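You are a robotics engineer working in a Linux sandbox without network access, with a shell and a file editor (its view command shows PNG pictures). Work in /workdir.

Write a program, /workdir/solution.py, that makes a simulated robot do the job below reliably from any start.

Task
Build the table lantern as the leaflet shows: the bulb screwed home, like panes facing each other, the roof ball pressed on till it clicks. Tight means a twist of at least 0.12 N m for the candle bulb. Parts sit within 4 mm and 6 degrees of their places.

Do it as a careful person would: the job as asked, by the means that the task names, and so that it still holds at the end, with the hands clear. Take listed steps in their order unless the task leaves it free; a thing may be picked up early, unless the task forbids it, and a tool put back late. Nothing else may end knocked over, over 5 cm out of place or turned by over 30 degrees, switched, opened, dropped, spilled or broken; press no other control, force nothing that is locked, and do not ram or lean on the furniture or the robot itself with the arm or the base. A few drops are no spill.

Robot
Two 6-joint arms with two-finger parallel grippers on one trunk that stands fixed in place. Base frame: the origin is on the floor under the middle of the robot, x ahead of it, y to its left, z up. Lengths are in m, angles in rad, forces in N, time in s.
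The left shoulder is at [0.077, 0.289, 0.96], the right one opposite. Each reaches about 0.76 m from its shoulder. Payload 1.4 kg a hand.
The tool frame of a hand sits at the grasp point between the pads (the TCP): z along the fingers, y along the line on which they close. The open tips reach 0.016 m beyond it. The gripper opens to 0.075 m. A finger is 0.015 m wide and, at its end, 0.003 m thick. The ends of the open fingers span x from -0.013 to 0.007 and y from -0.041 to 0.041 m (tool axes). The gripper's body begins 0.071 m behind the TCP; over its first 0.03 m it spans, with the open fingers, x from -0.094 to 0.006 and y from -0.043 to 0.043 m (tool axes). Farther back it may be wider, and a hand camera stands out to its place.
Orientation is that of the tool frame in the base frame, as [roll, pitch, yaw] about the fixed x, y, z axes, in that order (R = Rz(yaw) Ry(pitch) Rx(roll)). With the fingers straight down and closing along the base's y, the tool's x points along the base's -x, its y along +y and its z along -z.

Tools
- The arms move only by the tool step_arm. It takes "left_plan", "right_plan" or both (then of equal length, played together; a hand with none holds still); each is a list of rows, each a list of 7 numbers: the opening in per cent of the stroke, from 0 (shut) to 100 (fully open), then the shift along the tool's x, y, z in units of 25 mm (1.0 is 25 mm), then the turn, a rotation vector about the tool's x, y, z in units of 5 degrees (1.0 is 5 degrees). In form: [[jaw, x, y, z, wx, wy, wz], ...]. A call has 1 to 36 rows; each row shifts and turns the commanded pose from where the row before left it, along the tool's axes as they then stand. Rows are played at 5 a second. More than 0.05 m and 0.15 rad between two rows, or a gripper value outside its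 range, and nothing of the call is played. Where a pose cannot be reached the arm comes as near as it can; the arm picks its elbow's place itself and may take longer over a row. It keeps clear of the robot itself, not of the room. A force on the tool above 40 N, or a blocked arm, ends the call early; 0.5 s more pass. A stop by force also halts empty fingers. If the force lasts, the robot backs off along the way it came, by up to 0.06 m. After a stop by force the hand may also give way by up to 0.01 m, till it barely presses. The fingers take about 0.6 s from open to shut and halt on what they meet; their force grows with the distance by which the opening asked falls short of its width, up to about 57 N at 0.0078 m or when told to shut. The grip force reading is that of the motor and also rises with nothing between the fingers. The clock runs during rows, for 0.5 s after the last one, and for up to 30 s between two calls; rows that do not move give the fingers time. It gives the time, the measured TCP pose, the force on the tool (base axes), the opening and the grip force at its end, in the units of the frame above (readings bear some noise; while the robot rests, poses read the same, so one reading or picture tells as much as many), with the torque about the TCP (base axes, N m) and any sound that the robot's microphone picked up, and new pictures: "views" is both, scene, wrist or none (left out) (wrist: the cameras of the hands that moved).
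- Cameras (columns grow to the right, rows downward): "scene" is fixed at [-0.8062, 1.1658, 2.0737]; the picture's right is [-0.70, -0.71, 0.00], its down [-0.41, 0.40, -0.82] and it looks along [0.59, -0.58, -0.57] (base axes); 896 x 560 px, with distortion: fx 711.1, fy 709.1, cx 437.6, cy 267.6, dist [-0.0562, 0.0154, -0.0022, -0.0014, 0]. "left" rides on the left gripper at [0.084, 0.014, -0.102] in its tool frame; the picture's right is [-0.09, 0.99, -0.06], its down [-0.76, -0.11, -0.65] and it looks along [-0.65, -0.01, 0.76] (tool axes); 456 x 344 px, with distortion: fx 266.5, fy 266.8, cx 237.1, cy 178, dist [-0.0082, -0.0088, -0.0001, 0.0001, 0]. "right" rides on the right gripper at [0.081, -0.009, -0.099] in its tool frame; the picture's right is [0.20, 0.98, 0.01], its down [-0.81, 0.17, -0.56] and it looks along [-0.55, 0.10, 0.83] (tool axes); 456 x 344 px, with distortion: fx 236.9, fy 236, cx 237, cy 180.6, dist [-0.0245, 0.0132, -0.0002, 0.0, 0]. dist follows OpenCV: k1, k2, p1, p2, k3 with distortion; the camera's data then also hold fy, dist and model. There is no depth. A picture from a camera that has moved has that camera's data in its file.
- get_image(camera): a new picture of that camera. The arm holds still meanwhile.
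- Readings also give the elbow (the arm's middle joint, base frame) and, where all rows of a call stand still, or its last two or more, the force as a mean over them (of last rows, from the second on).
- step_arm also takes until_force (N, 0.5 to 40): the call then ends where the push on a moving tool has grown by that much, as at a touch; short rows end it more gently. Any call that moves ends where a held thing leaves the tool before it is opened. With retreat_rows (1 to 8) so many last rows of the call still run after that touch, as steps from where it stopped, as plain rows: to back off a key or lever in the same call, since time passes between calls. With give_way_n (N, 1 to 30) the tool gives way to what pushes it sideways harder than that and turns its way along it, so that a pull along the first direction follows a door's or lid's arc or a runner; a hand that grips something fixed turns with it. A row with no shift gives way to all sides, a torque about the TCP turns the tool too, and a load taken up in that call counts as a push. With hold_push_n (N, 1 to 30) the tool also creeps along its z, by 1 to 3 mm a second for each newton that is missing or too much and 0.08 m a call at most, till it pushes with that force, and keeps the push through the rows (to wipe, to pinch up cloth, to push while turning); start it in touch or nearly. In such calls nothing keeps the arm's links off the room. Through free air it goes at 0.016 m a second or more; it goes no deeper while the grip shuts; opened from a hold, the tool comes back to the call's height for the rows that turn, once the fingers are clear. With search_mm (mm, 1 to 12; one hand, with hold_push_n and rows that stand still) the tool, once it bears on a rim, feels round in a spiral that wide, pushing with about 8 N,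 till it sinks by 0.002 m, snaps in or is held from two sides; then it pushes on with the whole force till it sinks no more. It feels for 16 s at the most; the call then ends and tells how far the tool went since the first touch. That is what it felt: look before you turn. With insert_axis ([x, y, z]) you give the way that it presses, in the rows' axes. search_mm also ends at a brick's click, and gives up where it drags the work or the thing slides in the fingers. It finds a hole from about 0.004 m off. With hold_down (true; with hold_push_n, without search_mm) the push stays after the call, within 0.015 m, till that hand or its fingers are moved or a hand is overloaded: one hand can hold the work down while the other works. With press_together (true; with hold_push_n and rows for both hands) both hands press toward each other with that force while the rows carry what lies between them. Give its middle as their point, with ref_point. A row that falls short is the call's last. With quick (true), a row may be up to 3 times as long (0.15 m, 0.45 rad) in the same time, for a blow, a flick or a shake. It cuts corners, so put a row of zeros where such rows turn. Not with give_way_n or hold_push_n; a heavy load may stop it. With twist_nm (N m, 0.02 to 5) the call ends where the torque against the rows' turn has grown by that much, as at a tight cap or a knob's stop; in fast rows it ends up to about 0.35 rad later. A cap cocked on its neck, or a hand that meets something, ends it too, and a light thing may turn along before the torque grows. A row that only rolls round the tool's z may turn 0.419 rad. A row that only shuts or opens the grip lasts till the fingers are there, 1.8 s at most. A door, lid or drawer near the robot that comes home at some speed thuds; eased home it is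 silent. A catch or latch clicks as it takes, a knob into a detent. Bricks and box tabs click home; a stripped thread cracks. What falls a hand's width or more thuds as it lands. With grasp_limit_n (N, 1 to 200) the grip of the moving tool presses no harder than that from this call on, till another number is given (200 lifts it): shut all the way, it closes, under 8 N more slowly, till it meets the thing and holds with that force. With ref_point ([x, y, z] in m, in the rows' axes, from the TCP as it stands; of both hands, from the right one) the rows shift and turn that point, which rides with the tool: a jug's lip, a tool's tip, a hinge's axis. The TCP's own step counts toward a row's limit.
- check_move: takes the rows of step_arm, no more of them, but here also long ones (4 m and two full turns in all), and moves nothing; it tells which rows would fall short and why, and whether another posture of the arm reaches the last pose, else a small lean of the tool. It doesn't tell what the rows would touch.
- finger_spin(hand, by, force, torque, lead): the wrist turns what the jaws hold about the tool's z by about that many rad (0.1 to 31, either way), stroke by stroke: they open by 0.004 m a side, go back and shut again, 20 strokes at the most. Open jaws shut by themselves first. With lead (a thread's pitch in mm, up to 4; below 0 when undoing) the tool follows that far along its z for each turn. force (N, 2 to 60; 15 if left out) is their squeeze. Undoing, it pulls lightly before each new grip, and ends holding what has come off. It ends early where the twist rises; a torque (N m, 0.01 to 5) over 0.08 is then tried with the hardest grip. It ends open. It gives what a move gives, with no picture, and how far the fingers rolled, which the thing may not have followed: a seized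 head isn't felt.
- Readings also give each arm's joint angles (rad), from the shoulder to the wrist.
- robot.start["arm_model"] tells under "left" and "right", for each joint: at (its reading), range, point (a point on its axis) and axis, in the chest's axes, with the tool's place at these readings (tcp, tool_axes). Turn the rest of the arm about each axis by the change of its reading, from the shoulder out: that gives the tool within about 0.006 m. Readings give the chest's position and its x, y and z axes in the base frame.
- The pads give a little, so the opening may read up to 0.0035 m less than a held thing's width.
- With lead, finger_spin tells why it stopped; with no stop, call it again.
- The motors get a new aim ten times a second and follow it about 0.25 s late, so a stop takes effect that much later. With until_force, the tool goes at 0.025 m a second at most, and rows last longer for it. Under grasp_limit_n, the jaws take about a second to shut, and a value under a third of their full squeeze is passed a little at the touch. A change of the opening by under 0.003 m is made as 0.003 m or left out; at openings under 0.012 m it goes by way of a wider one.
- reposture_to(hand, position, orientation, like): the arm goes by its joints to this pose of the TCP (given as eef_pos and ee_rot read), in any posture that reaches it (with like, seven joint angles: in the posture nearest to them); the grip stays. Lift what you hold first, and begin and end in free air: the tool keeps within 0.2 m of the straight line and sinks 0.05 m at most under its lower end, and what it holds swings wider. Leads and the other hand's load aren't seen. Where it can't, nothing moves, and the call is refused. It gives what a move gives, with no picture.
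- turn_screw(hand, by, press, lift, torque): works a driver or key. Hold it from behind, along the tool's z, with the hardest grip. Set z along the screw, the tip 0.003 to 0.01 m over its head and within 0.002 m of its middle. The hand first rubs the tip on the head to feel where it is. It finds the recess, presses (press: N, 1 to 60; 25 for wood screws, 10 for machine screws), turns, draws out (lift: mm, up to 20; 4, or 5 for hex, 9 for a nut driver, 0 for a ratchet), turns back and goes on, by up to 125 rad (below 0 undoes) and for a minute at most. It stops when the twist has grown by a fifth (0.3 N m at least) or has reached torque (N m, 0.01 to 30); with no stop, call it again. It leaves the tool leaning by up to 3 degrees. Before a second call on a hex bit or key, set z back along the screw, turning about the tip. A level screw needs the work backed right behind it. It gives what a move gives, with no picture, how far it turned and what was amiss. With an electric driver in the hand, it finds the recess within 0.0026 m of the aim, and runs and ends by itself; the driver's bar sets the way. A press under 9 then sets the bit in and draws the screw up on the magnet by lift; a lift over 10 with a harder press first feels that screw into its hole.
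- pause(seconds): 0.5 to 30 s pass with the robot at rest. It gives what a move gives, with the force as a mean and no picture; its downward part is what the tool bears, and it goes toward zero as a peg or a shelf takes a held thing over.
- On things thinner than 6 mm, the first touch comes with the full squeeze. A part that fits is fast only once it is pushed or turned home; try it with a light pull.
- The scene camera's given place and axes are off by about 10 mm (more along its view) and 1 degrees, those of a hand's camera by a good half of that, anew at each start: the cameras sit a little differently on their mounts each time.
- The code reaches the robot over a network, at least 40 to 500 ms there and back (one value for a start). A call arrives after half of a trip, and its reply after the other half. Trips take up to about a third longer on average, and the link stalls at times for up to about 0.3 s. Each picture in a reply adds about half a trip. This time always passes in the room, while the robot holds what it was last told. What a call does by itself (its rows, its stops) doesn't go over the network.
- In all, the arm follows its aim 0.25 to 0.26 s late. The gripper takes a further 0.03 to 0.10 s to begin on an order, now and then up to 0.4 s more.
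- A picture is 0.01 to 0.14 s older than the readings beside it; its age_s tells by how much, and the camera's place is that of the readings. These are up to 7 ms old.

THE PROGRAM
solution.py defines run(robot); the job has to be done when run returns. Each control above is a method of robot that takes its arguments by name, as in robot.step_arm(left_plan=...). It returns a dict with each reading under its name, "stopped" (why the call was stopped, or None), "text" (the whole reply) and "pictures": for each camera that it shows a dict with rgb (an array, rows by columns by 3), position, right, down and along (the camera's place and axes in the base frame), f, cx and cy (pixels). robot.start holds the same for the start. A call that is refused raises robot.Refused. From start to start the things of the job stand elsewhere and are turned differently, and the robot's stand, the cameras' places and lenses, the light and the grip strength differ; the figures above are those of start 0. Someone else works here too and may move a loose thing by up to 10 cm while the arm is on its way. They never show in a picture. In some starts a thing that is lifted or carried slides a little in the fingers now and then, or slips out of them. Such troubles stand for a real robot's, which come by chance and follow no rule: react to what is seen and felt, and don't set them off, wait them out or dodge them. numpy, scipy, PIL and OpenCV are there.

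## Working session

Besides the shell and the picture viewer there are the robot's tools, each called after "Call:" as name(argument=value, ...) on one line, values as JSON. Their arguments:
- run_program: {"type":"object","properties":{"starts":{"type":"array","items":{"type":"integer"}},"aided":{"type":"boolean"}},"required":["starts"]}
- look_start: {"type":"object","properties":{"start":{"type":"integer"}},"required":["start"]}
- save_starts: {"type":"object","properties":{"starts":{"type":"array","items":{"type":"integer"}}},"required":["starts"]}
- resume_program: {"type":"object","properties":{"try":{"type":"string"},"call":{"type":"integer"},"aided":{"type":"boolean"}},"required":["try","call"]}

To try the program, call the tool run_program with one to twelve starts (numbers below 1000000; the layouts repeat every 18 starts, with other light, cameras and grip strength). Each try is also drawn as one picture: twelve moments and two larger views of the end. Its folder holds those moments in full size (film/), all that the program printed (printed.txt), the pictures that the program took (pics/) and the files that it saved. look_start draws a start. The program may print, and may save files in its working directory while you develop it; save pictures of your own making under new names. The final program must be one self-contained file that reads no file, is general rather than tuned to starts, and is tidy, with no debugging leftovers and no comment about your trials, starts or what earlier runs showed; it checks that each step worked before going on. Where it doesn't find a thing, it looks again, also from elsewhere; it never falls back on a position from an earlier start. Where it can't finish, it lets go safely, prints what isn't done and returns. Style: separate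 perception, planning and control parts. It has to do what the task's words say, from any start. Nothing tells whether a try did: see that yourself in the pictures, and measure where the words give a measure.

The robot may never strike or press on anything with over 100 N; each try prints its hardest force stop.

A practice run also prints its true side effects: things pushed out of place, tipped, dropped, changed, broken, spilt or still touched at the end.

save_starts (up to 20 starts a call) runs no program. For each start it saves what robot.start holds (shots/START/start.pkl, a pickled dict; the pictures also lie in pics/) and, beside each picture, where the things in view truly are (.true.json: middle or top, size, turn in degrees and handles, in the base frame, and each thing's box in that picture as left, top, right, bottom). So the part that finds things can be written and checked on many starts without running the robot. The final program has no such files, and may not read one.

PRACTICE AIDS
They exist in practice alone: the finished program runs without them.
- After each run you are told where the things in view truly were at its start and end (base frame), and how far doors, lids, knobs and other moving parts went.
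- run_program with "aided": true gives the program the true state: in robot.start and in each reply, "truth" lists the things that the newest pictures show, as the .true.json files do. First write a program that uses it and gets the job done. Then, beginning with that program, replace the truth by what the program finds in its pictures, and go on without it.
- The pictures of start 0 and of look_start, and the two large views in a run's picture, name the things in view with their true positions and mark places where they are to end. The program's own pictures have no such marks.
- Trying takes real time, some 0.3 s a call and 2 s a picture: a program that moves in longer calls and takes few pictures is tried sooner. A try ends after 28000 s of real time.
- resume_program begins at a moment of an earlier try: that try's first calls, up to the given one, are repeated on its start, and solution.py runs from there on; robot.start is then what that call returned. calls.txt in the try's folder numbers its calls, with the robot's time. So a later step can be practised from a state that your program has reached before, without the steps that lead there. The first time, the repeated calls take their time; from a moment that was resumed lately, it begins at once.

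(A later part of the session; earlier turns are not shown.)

```bash
cd /workdir && cat src/40_control.py src/45_handling.py
```

```text
# ==================================================================================================
# Control
# ==================================================================================================

class Drive:
    """Moves the arms. Aims lead the wanted joint angles by the lag that friction and loads cause."""

    LAG = np.array([3, 8, 5, 3, 4, 4]) * 1e-3
    STIFFNESS = np.array([80, 80, 80, 12, 10, 10])
    PARKED = np.array([-0.35, 0, 1.6, 1.25, 1.57, 0])

    def __init__(self, robot, world):
        self.robot, self.world, self.reply = robot, world, robot.start
        self.aims = {side: arm.joints for side, arm in world.arms.items()}
        self.jaws = {side: arm.width for side, arm in world.arms.items()}
        self.drift = {side: np.zeros(6) for side in SIDES}
        self.loads = {side: 0.0 for side in SIDES}
        self.clicked = False

    def take(self, reply):
        self.reply = reply
        self.clicked |= bool(re.search("heard:.*(click|snap)", reply["text"]))
        self.world.take_readings({side: arm.read(reply) for side, arm in self.world.arms.items()})

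    def picture(self, side):
        return Picture(side, self.robot.get_image(camera=side)["pictures"][side], self.world.readings)

    def tool(self, side):
        return self.world.pose(self.world.arms[side].hand)

    def posture(self, side, pose):
        arm = self.world.arms[side]
        return arm.kinematics.inverse(pose @ invert(arm.hand.local))

    def bias(self, side, joints, push=0.0):
        """How far the aim has to lie beyond a posture to bear the load and to push down."""
        kinematics = self.world.arms[side].kinematics
        levers = kinematics.jacobian(joints, kinematics.forward(joints)[:3, 3])[2]
        return self.drift[side] + levers * (self.loads[side] - push) / self.STIFFNESS

    def lead(self, side):
        joints = self.world.arms[side].joints
        return self.aims[side] - self.bias(side, joints) - joints

    def send(self, side, aims, **options):
        """Plays joint aims as rows; tells whether all of them were played."""
        arm = self.world.arms[side]
        jaw = float(np.clip(100 * self.jaws[side] / STROKE, 0, 100))
        if not np.isfinite(aims).all():
            raise Setback("the %s arm is at the end of its reach" % side)
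        aims = np.clip(aims, arm.kinematics.low + 0.005, arm.kinematics.high - 0.005)
        for chunk in np.array_split(aims, (len(aims) - 1) // 36 + 1):
            poses = arm.kinematics.forward(np.r_[[self.aims[side]], chunk])
            steps = [to_vector(invert(a) @ b) for a, b in zip(poses, poses[1:])]
            rows = [[jaw] + (step / np.repeat([25 * MM, 5 * DEG], 3)).tolist() for step in steps]
            self.take(self.robot.step_arm(**{side + "_plan": rows}, **options))
            self.aims[side] = chunk[-1]
            if self.reply["stopped"] or "out of reach" in self.reply["text"]:
                self.aims[side], self.drift[side] = arm.joints, np.zeros(6)
                return False
        return True

    def follow(self, side, way, **options):
        """Moves through true joint angles, one row each."""
        arm = self.world.arms[side]
        last, lead, aims = arm.joints, self.lead(side), []
        for reading in map(arm.reading_for, way):
            move = reading - last
            wanted = np.sign(move) * self.LAG
            rate = np.where((wanted - lead) * move > 0, self.LAG / 0.8e-3, 0.5)
            lead = lead + np.clip(wanted - lead, -rate * abs(move), rate * abs(move))
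            aims.append(reading + lead + self.bias(side, reading))
            last = reading
        aims[:0] = np.linspace(self.aims[side], aims[0], 5 if len(aims) < 3 else 3)[1:-1]
        return self.send(side, np.array(aims + aims[-1:]), **options)

    def glide(self, side, goal, speed=0.06, **options):
        """Moves the tool in a straight line."""
        way = self.posture(side, straight(self.tool(side), goal, speed / 5, 0.08))
        if self.world.arms[side].room(way[-1]) < -0.01 or not np.isfinite(way).all():
            raise Setback("the %s arm is at the end of its reach" % side)
        return self.follow(side, way, **options)

    def settle(self, side, goal, tolerance):
        """Glides to a pose, again and again till the tool is near enough."""
        for _ in range(4):
            if norm((self.tool(side) - goal)[:3, 3]) > tolerance:
                self.glide(side, goal)

    def travel(self, side, goal):
        """Moves the tool to a pose by a free way."""
        arm = self.world.arms[side]
        waypoints = np.array(Space(self.world, side).route(arm.true_joints(), self.posture(side, goal)))
        way = []
        for start, end in zip(waypoints, waypoints[1:]):
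            count = int(max(joint_distance(start, end) / 0.018, abs(end - start).max() / 0.06)) + 3
            while True:
                shares = (1 - np.cos(np.linspace(0, np.pi, count))) / 4 + np.linspace(0, 0.5, count)
                leg = start + np.outer(shares, end - start)
                poses = arm.kinematics.forward(leg)
                steps = np.array([to_vector(step) for step in invert(poses[:-1]) @ poses[1:]])
                if (norm(steps.reshape(-1, 2, 3), axis=2) < (0.033, 0.11)).all():
                    break
                count += 2
            way += list(leg[1:])
        if not self.follow(side, way):
            raise Setback("the %s arm was stopped on its way: %s" % (side, self.reply["stopped"]))
        self.note_drift(side)

    def note_drift(self, side):
        """In free air, a lag beyond what friction explains comes from a load or from a stray aim."""
        lead = self.lead(side)
        self.drift[side] = self.drift[side] + lead - np.clip(lead, -1.8 * self.LAG, 1.8 * self.LAG)

    def hoist(self, side, goal):
        """Lifts the tool to a pose, allowing for more weight as long as it stays below."""
        for _ in range(4):
            self.glide(side, goal, 0.04)
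            short = (goal - self.tool(side))[2, 3]
            if short < 4 * MM:
                return
            self.loads[side] += min(150 * short, 1.5)

    def park(self, side):
        """Gets an arm out of the other's way, unless it bears something heavy."""
        arm = self.world.arms[side]
        if joint_distance(arm.true_joints(), self.PARKED) > 0.04 and self.loads[side] < 7:
            self.travel(side, arm.kinematics.forward(self.PARKED))

    def push(self, side, force):
        """Pushes straight down from where the tool is; with no force, the arm relaxes there."""
        joints = self.world.arms[side].joints
        for share in (1, 0) if force else (0,):
            aim = joints + self.bias(side, joints, share * force)
            ramp = np.linspace(self.aims[side], aim, int(joint_distance(self.aims[side], aim) / 0.008) + 4)
            if not self.send(side, np.r_[ramp[1:], [aim] * (1 + 2 * share)]):
                break

    def bear(self, side, load):
        """Takes up a weight, or gives it up."""
        self.loads[side] = load
        self.push(side, 0)

    def set_jaws(self, side, width, force=200):
        self.jaws[side] = width
        self.send(side, np.array([self.aims[side]] * 3), grasp_limit_n=force)
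        return self.world.arms[side].width


class Lookout:
    """Carries the hand cameras to where they see what is needed."""

    # For the left hand, mirrored for the right: x, y, z, heading and tilt in degrees.
    OVERVIEWS = [(0.28, 0.12, 1.03, -40, 10), (0.30, 0.02, 0.98, 10, 0), (0.28, 0.2, 1.03, -20, 10),
                 (0.22, 0.36, 0.99, -20, 10), (0.40, 0.3, 1.0, -70, 0), (0.40, 0.34, 1.03, -100, -35)]
    FURTHER_VIEWS = [(0.3, 0.14, 0.99, -25, 0), (0.4, 0.07, 0.98, -50, 10), (0.47, 0.12, 0.98, -10, 22),
                     (0.44, 0.22, 0.97, -85, 0), (0.42, 0.3, 0.99, 0, 8)]

    def __init__(self, drive):
        self.drive, self.world = drive, drive.world

    def look(self, side, *focus):
        """Takes a picture into the estimate; tells which of the things in focus aren't there."""
        self.picture = self.drive.picture(side)
        matches = observe(self.world, self.picture, focus)
        return [body for body in focus if missing(body, matches[body])]

    def sweep(self, views):
        """Pictures of the bench from above, by both hands in turn."""
        series = []
        for side, sign in zip(SIDES, (1, -1)):
            arm = self.world.arms[side]
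            self.drive.park(other_side(side))
            self.shut_if_empty(side)
            for number, (x, y, z, heading, tilt) in enumerate(views):
                view = shift(x, sign * y, z) @ attitude(sign * heading * DEG, tilt * DEG)
                view = eased(arm, view, view, 12 * DEG)
                if Space(self.world, side).clearance(self.drive.posture(side, view)[None]) > 0.01:
                    self.drive.travel(side, view)
                    self.look(side)
                    series.append((number, side, self.picture))
            self.drive.park(side)
        return [picture for _, _, picture in sorted(series)]

    def shut_if_empty(self, side):
        if not self.world.held_by(side):
            self.drive.jaws[side] = 4 * MM

    def aim(self, side, points, elevation, near, unlike=(), sinking=0.0):
        """Brings a camera to bear on some points; tells whether that was possible."""
        self.shut_if_empty(side)
        view = plan_view(self.world, side, points, elevation, unlike, near, sinking)
        if view is not None:
            self.drive.travel(side, view)
        return view is not None

    def eye(self, side):
        return self.world.pose(self.world.arms[side].camera)[:3, 3]

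    def free_sides(self, body):
        """The empty hands, beginning with the one nearer to a thing."""
        order = np.argsort(arm_distances(self.world, self.world.pose(body)))
        return [SIDES[i] for i in order if not self.world.held_by(SIDES[i])]

    def close_ups(self, body, radius, near):
        """Pictures from several sides of the table around where a thing was last seen."""
        x, y, _ = self.world.pose(body)[:3, 3]
        ring = (shift(x, y, self.world.table_height(x, y) + 0.01) @ ALL_ROUND[::3] @ shift(radius))[:, :3, 3]
        pictures, eyes = [], []
        for side in self.free_sides(body):
            if len(pictures) < 3:
                self.drive.park(other_side(side))
                for elevation in (55, 55, 85)[len(pictures):]:
                    if self.aim(side, ring, elevation * DEG, near, eyes):
                        self.look(side)
                        pictures.append(self.picture)
                        eyes.append(self.eye(side))
        return pictures

    def find(self, body, roughly_known=False):
        """Looks for a thing: close by at first, then all over the bench."""
        body.lost, pictures = True, []
        if roughly_known and locate(Search(self.world, self.close_ups(body, 0.015, 0.17)), body):
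            return
        for views in (None, self.OVERVIEWS, self.FURTHER_VIEWS):
            pictures += self.sweep(views) if views else self.close_ups(body, 0.08, 0.28)
            if pictures and locate(Search(self.world, pictures), body):
                return self.world.note_ground(body)
        raise Setback("the %s was not found" % body.kind)

    def survey(self):
        """Finds the kit on the bench."""
        search = Search(self.world, [])
        for views in (self.OVERVIEWS, self.FURTHER_VIEWS):
            search.pictures[:0] = self.sweep(views)
            blank = self.world.snapshot()
            for picture in search.each(search.pictures[:4]):
                self.world.try_fit(picture, self.world.arms[picture.side].fingers)
            if find_large_things(search):
                refine_kit(search)
                if locate(search, self.world.one("ball")):
                    self.world.note_ground(self.world.one("ball"))
                return
            self.world.restore(blank)
        raise Setback("not all of the kit was found")

    def inspect(self, post):
        """Looks at a post from more sides till it is clear which faces have its grooves."""
        world, eyes = self.world, []
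        faces = apply(QUARTER_TURNS, [(POST_HALF, 0, z) for z in (60, 90, 120)]) * world.scale
        for side in np.repeat(self.free_sides(post), 2):
            certainty, pose = groove_certainty(post), world.pose(post)
            if certainty.min() > 2 or world.holder(post):
                break
            self.drive.park(other_side(side))
            known_side = apply(pose, np.eye(3))[certainty.argmax()]
            points = apply(pose, np.concatenate(faces[certainty.argmin()::2]))
            if self.aim(side, points, 25 * DEG, 0.17, [known_side] * 2 + eyes[-1:]):
                self.look(side)
                eyes.append(self.eye(side))
        turn_to_grooves(world, post)


class Handling:
    """Takes parts up, carries them and sets them in their seats."""

    PRESS = 30              # N
    TWIST = 0.2             # N m, safely above what counts as tight
    PLAY = {"bulb": (5, 9), "ball": (5, 9), "pane": (6, 5)}     # mm and degrees, in the seat
    WEIGHTS = {"plinth": 9.0, "frame": 1.0, "roof": 1.0}        # N at the nominal size

    def __init__(self, lookout):
        self.lookout, self.drive, self.world = lookout, lookout.drive, lookout.world

    def reach_around(self, body, side, grasp):
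        """Brings the open fingers around a part, making sure on the way that it is still there."""
        world, drive, arm = self.world, self.drive, self.world.arms[side]

        def aim():
            return pose_to_grasp(world, body) @ grasp.pose

        drive.park(other_side(side))
        drive.jaws[side] = grasp.width + JAW_GAP
        planned = aim()
        drive.travel(side, standoff(arm, planned, grasp.depth))
        gone = self.lookout.look(side, body)
        if gone or body not in world.placed() or norm((aim() - planned)[:3, 3]) > 0.012:
            body.lost = bool(gone)
            raise Setback("the %s is no longer where it was" % body.kind)
        drive.settle(side, standoff(arm, aim(), grasp.depth), 3.5 * MM)
        drive.glide(side, aim())
        self.lookout.look(side, body)
        drive.settle(side, shift(z=-2 * MM * (body.kind == "ball")) @ aim(), 1.3 * MM)

    def back_off(self, side, width, depth):
        self.drive.set_jaws(side, width + 0.012)
        self.drive.glide(side, standoff(self.world.arms[side], self.drive.tool(side), depth))

    def grip(self, body, side, grasp):
        self.reach_around(body, side, grasp)
        width = self.drive.set_jaws(side, 0, 15 if body.kind == "bulb" else 200)
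        if not max(grasp.width - 5 * MM, 0.6 * MM) < width < grasp.width + 2.5 * MM:
            self.back_off(side, max(width, grasp.width), grasp.depth)
            body.lost = True
            raise Setback("the jaws shut to %.1f mm on the %s" % (width / MM, body.kind))

    def pick(self, body, side, grasp):
        world, drive, arm = self.world, self.drive, self.world.arms[side]
        self.grip(body, side, grasp)
        offset = to_vector(invert(drive.tool(side)) @ pose_to_grasp(world, body) @ grasp.pose)
        body.origin, body.grasp = Seat(body.parent, body.local, body.depth, 0), grasp._replace(width=arm.width)
        world.put(body, arm.hand, from_vector(offset * (1, 0, 1, 0, 1, 0)) @ invert(grasp.pose), sliding(body))
        drive.bear(side, sum(self.WEIGHTS.get(part.kind, 0.2) for part in world.family(body)) * (world.scale / MM) ** 3)
        lift = shift(z=body.depth * world.scale + LIFT)
        drive.hoist(side, eased(arm, lift @ drive.tool(side), lift @ world.pose(body), SLOT_PLAY))
        self.unsettle(body.origin.parent)
        self.check_hold(body)

    def unsettle(self, body):
        """After a touch, the thing that a body stands in may have shifted on the table."""
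        for thing in body.chain():
            if self.world.lies_loose(thing):
                self.world.loosen(thing, spread(1.5, 0, 0, 1))

    def feel_hold(self, body):
        """Makes sure by the jaws' opening that a part is still between them."""
        side = self.world.holder(body)
        if self.world.arms[side].width < 0.45 * body.grasp.width:
            self.drive.bear(side, 0)
            self.world.hand_over(body, self.world.table)
            if norm((self.world.pose(body) - self.world.pose_on(*body.origin[:2]))[:2, 3]) < 0.02:
                self.world.put(body, *body.origin[:2], np.zeros(6))
            body.lost = True
            raise Setback("the %s slipped out of the fingers" % body.kind)

    def check_hold(self, body):
        """Sees how a part now lies in the fingers."""
        self.feel_hold(body)
        self.world.loosen(body, sliding(body) / 2)
        self.lookout.look(self.world.holder(body), body)

    def place(self, body, seat, whim):
        """Carries a held part to a seat and lowers it all the way in."""
        world, drive, side = self.world, self.drive, self.world.holder(body)
        mouth, eyes = seat.depth * world.scale, [side]

        def part_at(height):
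            return shift(z=height) @ world.pose_on(seat.parent, seat.local)

        def move_to(height, speed=0.04):
            drive.glide(side, part_at(height) @ invert(body.local), speed)
            self.feel_hold(body)

        def is_below(height):
            return (world.pose(body) - part_at(height))[2, 3] < 0

        def sink_to(height, tolerance, speed):
            for beyond in (4 * MM, 9 * MM):
                if not is_below(height + tolerance):
                    move_to(height - beyond, speed)
            return is_below(height + tolerance)

        drive.park(other_side(side))
        drive.travel(side, part_at(mouth + HOVER) @ invert(body.local))
        self.check_hold(body)
        if not seat.depth:
            drive.settle(side, part_at(HOVER) @ invert(body.local), 6 * MM)
        elif self.watch(other_side(side), body, part_at(mouth), mouth, whim):
            eyes.append(other_side(side))
        matters = seat.parent.chain() if seat.depth else set(world.bodies) - set(world.family(body))
        if any(thing.lost for thing in matters):
            raise Setback("something has been moved where the %s is to go" % body.kind)
        try:
            self.check_grooves(body)
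            if seat.depth:
                self.thread(body, lambda height: part_at(mouth + height), eyes)
            self.check_grooves(body)
            if mouth > 0.05 and not all(sink_to(height, 6 * MM, 0.04) for height in (mouth - 0.022, 0.018)):
                raise Setback("the %s jams on its way in" % body.kind)
            if not sink_to(0, 1.5 * MM, 0.025) and not is_below(harmless_drop(mouth)):
                world.loosen(body, sliding(body) * 2)
                for eye in eyes:
                    self.lookout.look(eye, body)
                if not is_below(harmless_drop(mouth) + whim * MM):
                    raise Setback("the %s does not go all the way down" % body.kind)
        except Setback:
            if world.holder(body):
                drive.hoist(side, part_at(mouth + HOVER) @ invert(body.local))
                world.loosen(body, sliding(body))
            raise
        finally:
            self.unsettle(seat.parent)

    def check_grooves(self, body):
        if body.kind == "post" and turn_to_grooves(self.world, body):
            raise Setback("the post's grooves face another way")

    def watch(self, side, body, mouth, sinking, whim):
        """Has the free hand's camera look at where a part is to go in."""
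        points, elevation = {"pane": ([(42, 0, 3), (-42, 0, 3), (0, 0, 20)], 25),
                             "frame": (np.c_[CORNERS * 64, [8] * 4], 10),
                             "roof": (np.c_[CORNERS * 64, [8] * 4], 10),
                             "ball": ([(0, 0, 2), (0, 0, 10)], 15)}.get(body.kind, ([(0, 0, 3), (0, 0, 10)], 30))
        points = apply(mouth, np.array(points) * self.world.scale)
        if not self.lookout.aim(side, points, (elevation + 6 * whim) * DEG, 0.19 + 0.01 * whim,
                                [self.lookout.eye(other_side(side))], sinking + HOVER):
            return False
        self.lookout.look(side, body)
        return True

    def thread(self, body, part_at, eyes):
        """Gets a part into the mouth of its seat.

        Friction lets the arm repeat a stroke well only if every joint moves in it, so the stroke has
        a slight spin. It is first rehearsed in the air, seen by the cameras and corrected.
        """
        world, drive, side = self.world, self.drive, self.world.holder(body)
        arm, run_up, sink = world.arms[side], HOVER - 6 * MM, 6 * MM
        play = {"bulb": 1.8, "ball": 1.0}.get(body.kind, 0.5) * MM

        def way(spin, heights, offset):
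            poses = [offset @ part_at(height) @ from_vector(np.r_[0, 0, 0, spin * height / run_up])
                     for height in heights]
            return np.array([arm.reading_for(joints) for joints in drive.posture(side, poses @ invert(body.local))])

        def liveliness(spin):
            start, end = way(spin, [run_up, 0], shift(z=sink))
            in_range = arm.kinematics.room(start) > 0.01
            return np.nan_to_num(min((abs(end - start) / drive.LAG).min(), 4.5)) - 10 * norm(spin) + 9 * in_range

        def stroke(bottom, offset):
            aims = way(spin, np.arange(run_up, bottom - MM, -2 * MM), offset) + lead
            drive.send(side, np.r_[np.linspace(drive.aims[side], aims[0], 5)[1:], aims, aims[-1:]])
            self.feel_hold(body)

        spin = max(np.array(grid(*[np.linspace(-0.04, 0.04, 5)] * 3)).T, key=liveliness)
        start, end = way(spin, [run_up, 0], shift())
        lead = np.sign(end - start) * drive.LAG + drive.bias(side, arm.joints)
        for attempt in range(7):
            aside = play * np.sqrt(max(attempt - 1, 0)) * turn("z", 2.4 * attempt)[:2, 0]
            stroke(0, shift(*aside, sink))
            for eye in eyes:
                self.lookout.look(eye, body)
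            lead += (way(spin, [0], shift(*aside, sink))[0] - arm.joints) * max(0.8 / (attempt + 1), 0.35)
            stroke(-sink, shift(*aside, 0))
            if (world.pose(body) - part_at(0))[2, 3] < -0.55 * sink:
                return
            world.loosen(body, sliding(body) / 3)
            self.unsettle(world.one("plinth"))
        raise Setback("the %s does not go in" % body.kind)

    def release(self, body, seat):
        """Lets go of a part in its seat; tells whether the cameras then see it sit there."""
        world, drive, side = self.world, self.drive, self.world.holder(body)
        drive.bear(side, 0)
        world.hand_over(body, seat.parent)
        body.depth = seat.depth
        if seat.parent is world.table:
            world.put(body, world.table, shift(*(body.local - seat.local)[:2, 3]) @ seat.local, ON_TABLE / 2)
        else:
            world.loosen(body, spread(1, 1, 1, 1))
        self.back_off(side, body.grasp.width, body.grasp.depth)
        return self.sits(body, seat, [side, other_side(side)] if seat.depth else [side])

    def sits(self, body, seat, eyes):
        body.lost = all([self.lookout.look(eye, body) for eye in eyes])
        error = invert(self.world.pose_on(seat.parent, seat.local)) @ self.world.pose(body)
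        gap, lean = self.PLAY.get(body.kind, (3.5, 3)) if seat.depth else (25, 30)
        return not body.lost and norm(error[:3, 3]) < gap * MM and lean_of(error) < lean * DEG

    def abandon(self, body):
        """Lowers a part where it was taken from, till it rests there, and lets go."""
        world, drive, side = self.world, self.drive, self.world.holder(body)
        home = world.pose_on(body.origin.parent, body.origin.local) @ invert(body.local)
        above = shift(z=body.origin.depth * world.scale + LIFT) @ home
        drive.travel(side, eased(world.arms[side], above, above @ body.local, 2 * SLOT_PLAY))
        drive.glide(side, home, 0.025)
        self.release(body, body.origin)

    def press_home(self, body, whim):
        """Takes hold of a seated part from above and presses it down."""
        plan = plan_press(self.world, body, whim)
        self.grip(body, plan.side, plan.grasp)
        self.drive.push(plan.side, self.PRESS + 2 * min(whim, 3))
        self.back_off(plan.side, plan.grasp.width, plan.grasp.depth)
        self.unsettle(body)
        self.world.loosen(body, spread(1, 2, 1, 1))
        self.lookout.look(plan.side, body)

    def screw_home(self, bulb, whim):
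        """Turns the bulb, stroke by stroke, till it twice withstands the twist."""
        world, drive, plinth = self.world, self.drive, bulb.parent
        side, (first, last) = plan_strokes(world, bulb, whim)
        width, stops = 2 * BULB_RADIUS * world.scale, 0

        def grip_at(heading):
            waist = world.pose_on(plinth, shift(z=BULB_TIGHT + BULB_WAIST + 1))[:3, 3]
            return shift(*waist) @ attitude(heading, 0)

        def stroke(start, end):
            """Tells how firmly the bulb resisted: 1 if it stopped the hand, 2 if the plinth turned along."""
            drive.settle(side, grip_at(start), 2.5 * MM)
            gripped, yaw = drive.set_jaws(side, 0, 13) > 0.8 * width, yaw_of(world.pose(plinth))
            drive.glide(side, grip_at(end), twist_nm=self.TWIST)
            stopped = "torque" in (drive.reply["stopped"] or "")
            drive.set_jaws(side, width + 0.014)
            drive.glide(side, grip_at(first))
            self.unsettle(bulb)
            self.lookout.look(side, plinth)
            return gripped * (2 if wrap(yaw - yaw_of(world.pose(plinth))) > 5 * DEG else stopped)

        grasp = Grasp(invert(pose_to_grasp(world, bulb)) @ grip_at(first), width, BULB_GRIP_DEPTH, 0)
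        self.reach_around(bulb, side, grasp)
        for _ in range(int(24 / (first - last))):
            resistance = stroke(first, last)
            stops = stops + resistance if resistance else 0
            if stops >= 2:
                break
        self.back_off(side, width, grasp.depth)
        world.put(bulb, plinth, shift(z=BULB_TIGHT + 1), spread(0.5, 3, 1, 0))
        bulb.lost = bool(self.lookout.look(side, bulb))
        if stops < 2:
            raise Setback("the bulb turns without getting tight")
        if bulb.local[2, 3] > BULB_TIGHT + 3.5:
            drive.glide(side, grip_at(first))
            drive.glide(side, grip_at(last))
            stroke(last, first)
            self.back_off(side, width, grasp.depth)
            raise Setback("the bulb stuck before it was home and has been turned back")
```

```bash
cd /workdir && cat src/50_job.py
```

```text
# ==================================================================================================
# The job
# ==================================================================================================

class Job:
    """The leaflet's steps. Each begins from the present state, so it can be taken up again."""

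    ATTEMPTS = 7

    def __init__(self, robot):
        self.robot, self.world = robot, World(robot.start)
        self.drive = Drive(robot, self.world)
        self.lookout = Lookout(self.drive)
        self.handling = Handling(self.lookout)
        self.attempt = 0
        lay_out_kit(self.world)

    def steps(self):
        yield "finding the kit", self.lookout.survey
        yield "setting the plinth within reach", self.set_plinth
        yield "screwing the bulb home", self.fit_bulb
        for number in range(1, 5):
            yield "post %d" % number, self.fit_post
        for colour, number in itertools.product(("amber", "green"), (1, 2)):
            yield "%s pane %d" % (colour, number), functools.partial(self.fit_next, "pane", colour)
        yield "the top frame", functools.partial(self.fit_next, "frame")
        yield "the roof", functools.partial(self.fit_next, "roof")
        yield "pressing the roof ball on", self.fit_ball

    def run(self):
        steps = list(self.steps())
        while steps and self.persist(*steps[0]):
            steps.pop(0)
        self.persist("clearing the hands", self.clear_hands)
        print("Not done: " + ", ".join(name for name, _ in steps) if steps else "The lantern is built.")

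    def persist(self, name, step):
        for self.attempt in range(self.ATTEMPTS):
            try:
                step()
                return True
            except (Setback, self.robot.Refused) as setback:
                print("%s: %s" % (name, setback))
        return False

    def held(self):
        return [body for body in self.world.bodies if body.in_kit and self.world.holder(body)]

    def take_stock(self):
        """Makes sure of what the hands hold, and finds what has gone missing."""
        world, frame = self.world, self.world.one("frame")
        for body in self.held():
            self.handling.feel_hold(body)
        for body in sorted(world.bodies, key=lambda body: sum(link.depth > 0 for link in body.chain())):
            if body.lost and world.table in body.chain():
                self.lookout.find(body)
            if body.kind == "post" and not body.seated:
                turn_to_grooves(world, body)
        if frame.parent is world.table and frame.local[2, 3] > PLINTH_TOP * world.scale / 2:
            world.hand_over(frame, world.one("plinth"))

    def put_away(self, body):
        self.bring(body, rests_for(self.world, body) + [body.origin._replace(cost=2)])

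    def bring(self, body, goals, press=False):
        """Moves a part to one of the goal seats, putting it down on the way where it needs a new grasp."""
        for other in set(self.held()) - {body}:
            self.put_away(other)
        for _ in range(8):
            if body.kind == "ball" and body.parent is self.world.table:
                self.lookout.find(body, roughly_known=True)
            plan = plan_transfer(self.world, body, goals, self.attempt / 2)
            if not self.world.holder(body):
                self.handling.pick(body, plan.side, plan.grasp)
                continue
            arrived = any(plan.seat is goal for goal in goals)
            self.handling.place(body, plan.seat, self.attempt)
            pressed = press and arrived and lean_of(self.drive.tool(plan.side)) > np.pi - STEEP
            if pressed:
                self.drive.push(plan.side, self.handling.PRESS)
            if self.handling.release(body, plan.seat) and arrived:
                body.fast = pressed
                return plan.seat
            if arrived or body.lost:
                break
        raise Setback("the %s does not sit where it should" % body.kind)

    def set_plinth(self):
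        """Sets the plinth where both arms can work on the whole lantern, clearing that place first."""
        world, plinth, frame = self.world, self.world.one("plinth"), self.world.one("frame")
        self.take_stock()
        if not plinth.seated:
            site, in_the_way = plan_site(world)
            for body in set(self.held()) - {plinth} or in_the_way:
                on_plinth = [Seat(plinth, pose, 0, 0) for pose in QUARTER_TURNS @ shift(z=PLINTH_TOP)]
                self.bring(body, spare_places(world, body, site) or on_plinth * (body is frame))
            self.bring(plinth, table_seats(world, plinth, [site], [0]))
            plinth.seated = True
        if frame.parent is not world.table:
            self.bring(frame, spare_places(world, frame))
        ball = world.one("ball")
        if world.holder(ball) or not stays_in_reach(world, ball, [ball.local])[0]:
            seats = spare_places(world, ball)
            seats = list(itertools.compress(seats, stays_in_reach(world, ball, [seat.local for seat in seats])))
            if np.isfinite(cheapest(plan_transfers(world, ball, seats)).cost):
                self.bring(ball, seats)

    def fit_next(self, kind, colour=None):
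        """Sets the next part of a kind in its seat."""
        self.take_stock()
        bodies = [body for body in self.world.all(kind) if body.colour == colour and not body.seated]
        bodies = [body for body in bodies if "rack" not in body.parent.kind] or bodies
        body, favourite = next_part(self.world, bodies) if len(bodies) > 1 else (bodies[0], None)
        goals = [seat._replace(cost=float(favourite is not None and not np.allclose(seat.local, favourite.local)))
                 for seat in final_seats(self.world, body)]
        seat = self.bring(body, goals, press=kind == "post")
        if kind not in ROUND_KINDS:
            self.world.put(body, seat.parent, seat.local, spread(0.6, 0.3, 0.3, 0.7))
        body.seated = True

    def fit_bulb(self):
        bulb = self.world.one("bulb")
        self.take_stock()
        if not bulb.seated:
            self.fit_next("bulb")
        self.handling.screw_home(bulb, self.attempt)

    def fit_post(self):
        posts = self.world.all("post")
        self.take_stock()
        if all(post.seated == post.fast for post in posts):
            for post in posts:
                if not post.seated:
                    self.lookout.inspect(post)
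            self.fit_next("post")
        for post in posts:
            if post.seated and not post.fast:
                self.handling.press_home(post, self.attempt)
                post.fast = post.local[2, 3] < POST_SEAT + 2 + self.attempt / 2
                if not post.fast:
                    raise Setback("the post still stands proud")

    def fit_ball(self):
        ball = self.world.one("ball")
        self.take_stock()
        if not ball.seated:
            self.drive.clicked = False
            self.fit_next("ball")
        if not self.drive.clicked:
            self.handling.press_home(ball, self.attempt)
        if not self.drive.clicked:
            raise Setback("the ball did not click")

    def clear_hands(self):
        """Puts down whatever is still held and parks both arms."""
        for body in self.held():
            self.handling.feel_hold(body)
            if self.attempt < self.ATTEMPTS - 3:
                self.put_away(body)
            else:
                self.handling.abandon(body)
        for side in SIDES:
            self.drive.park(side)


def run(robot):
    Job(robot).run()
```

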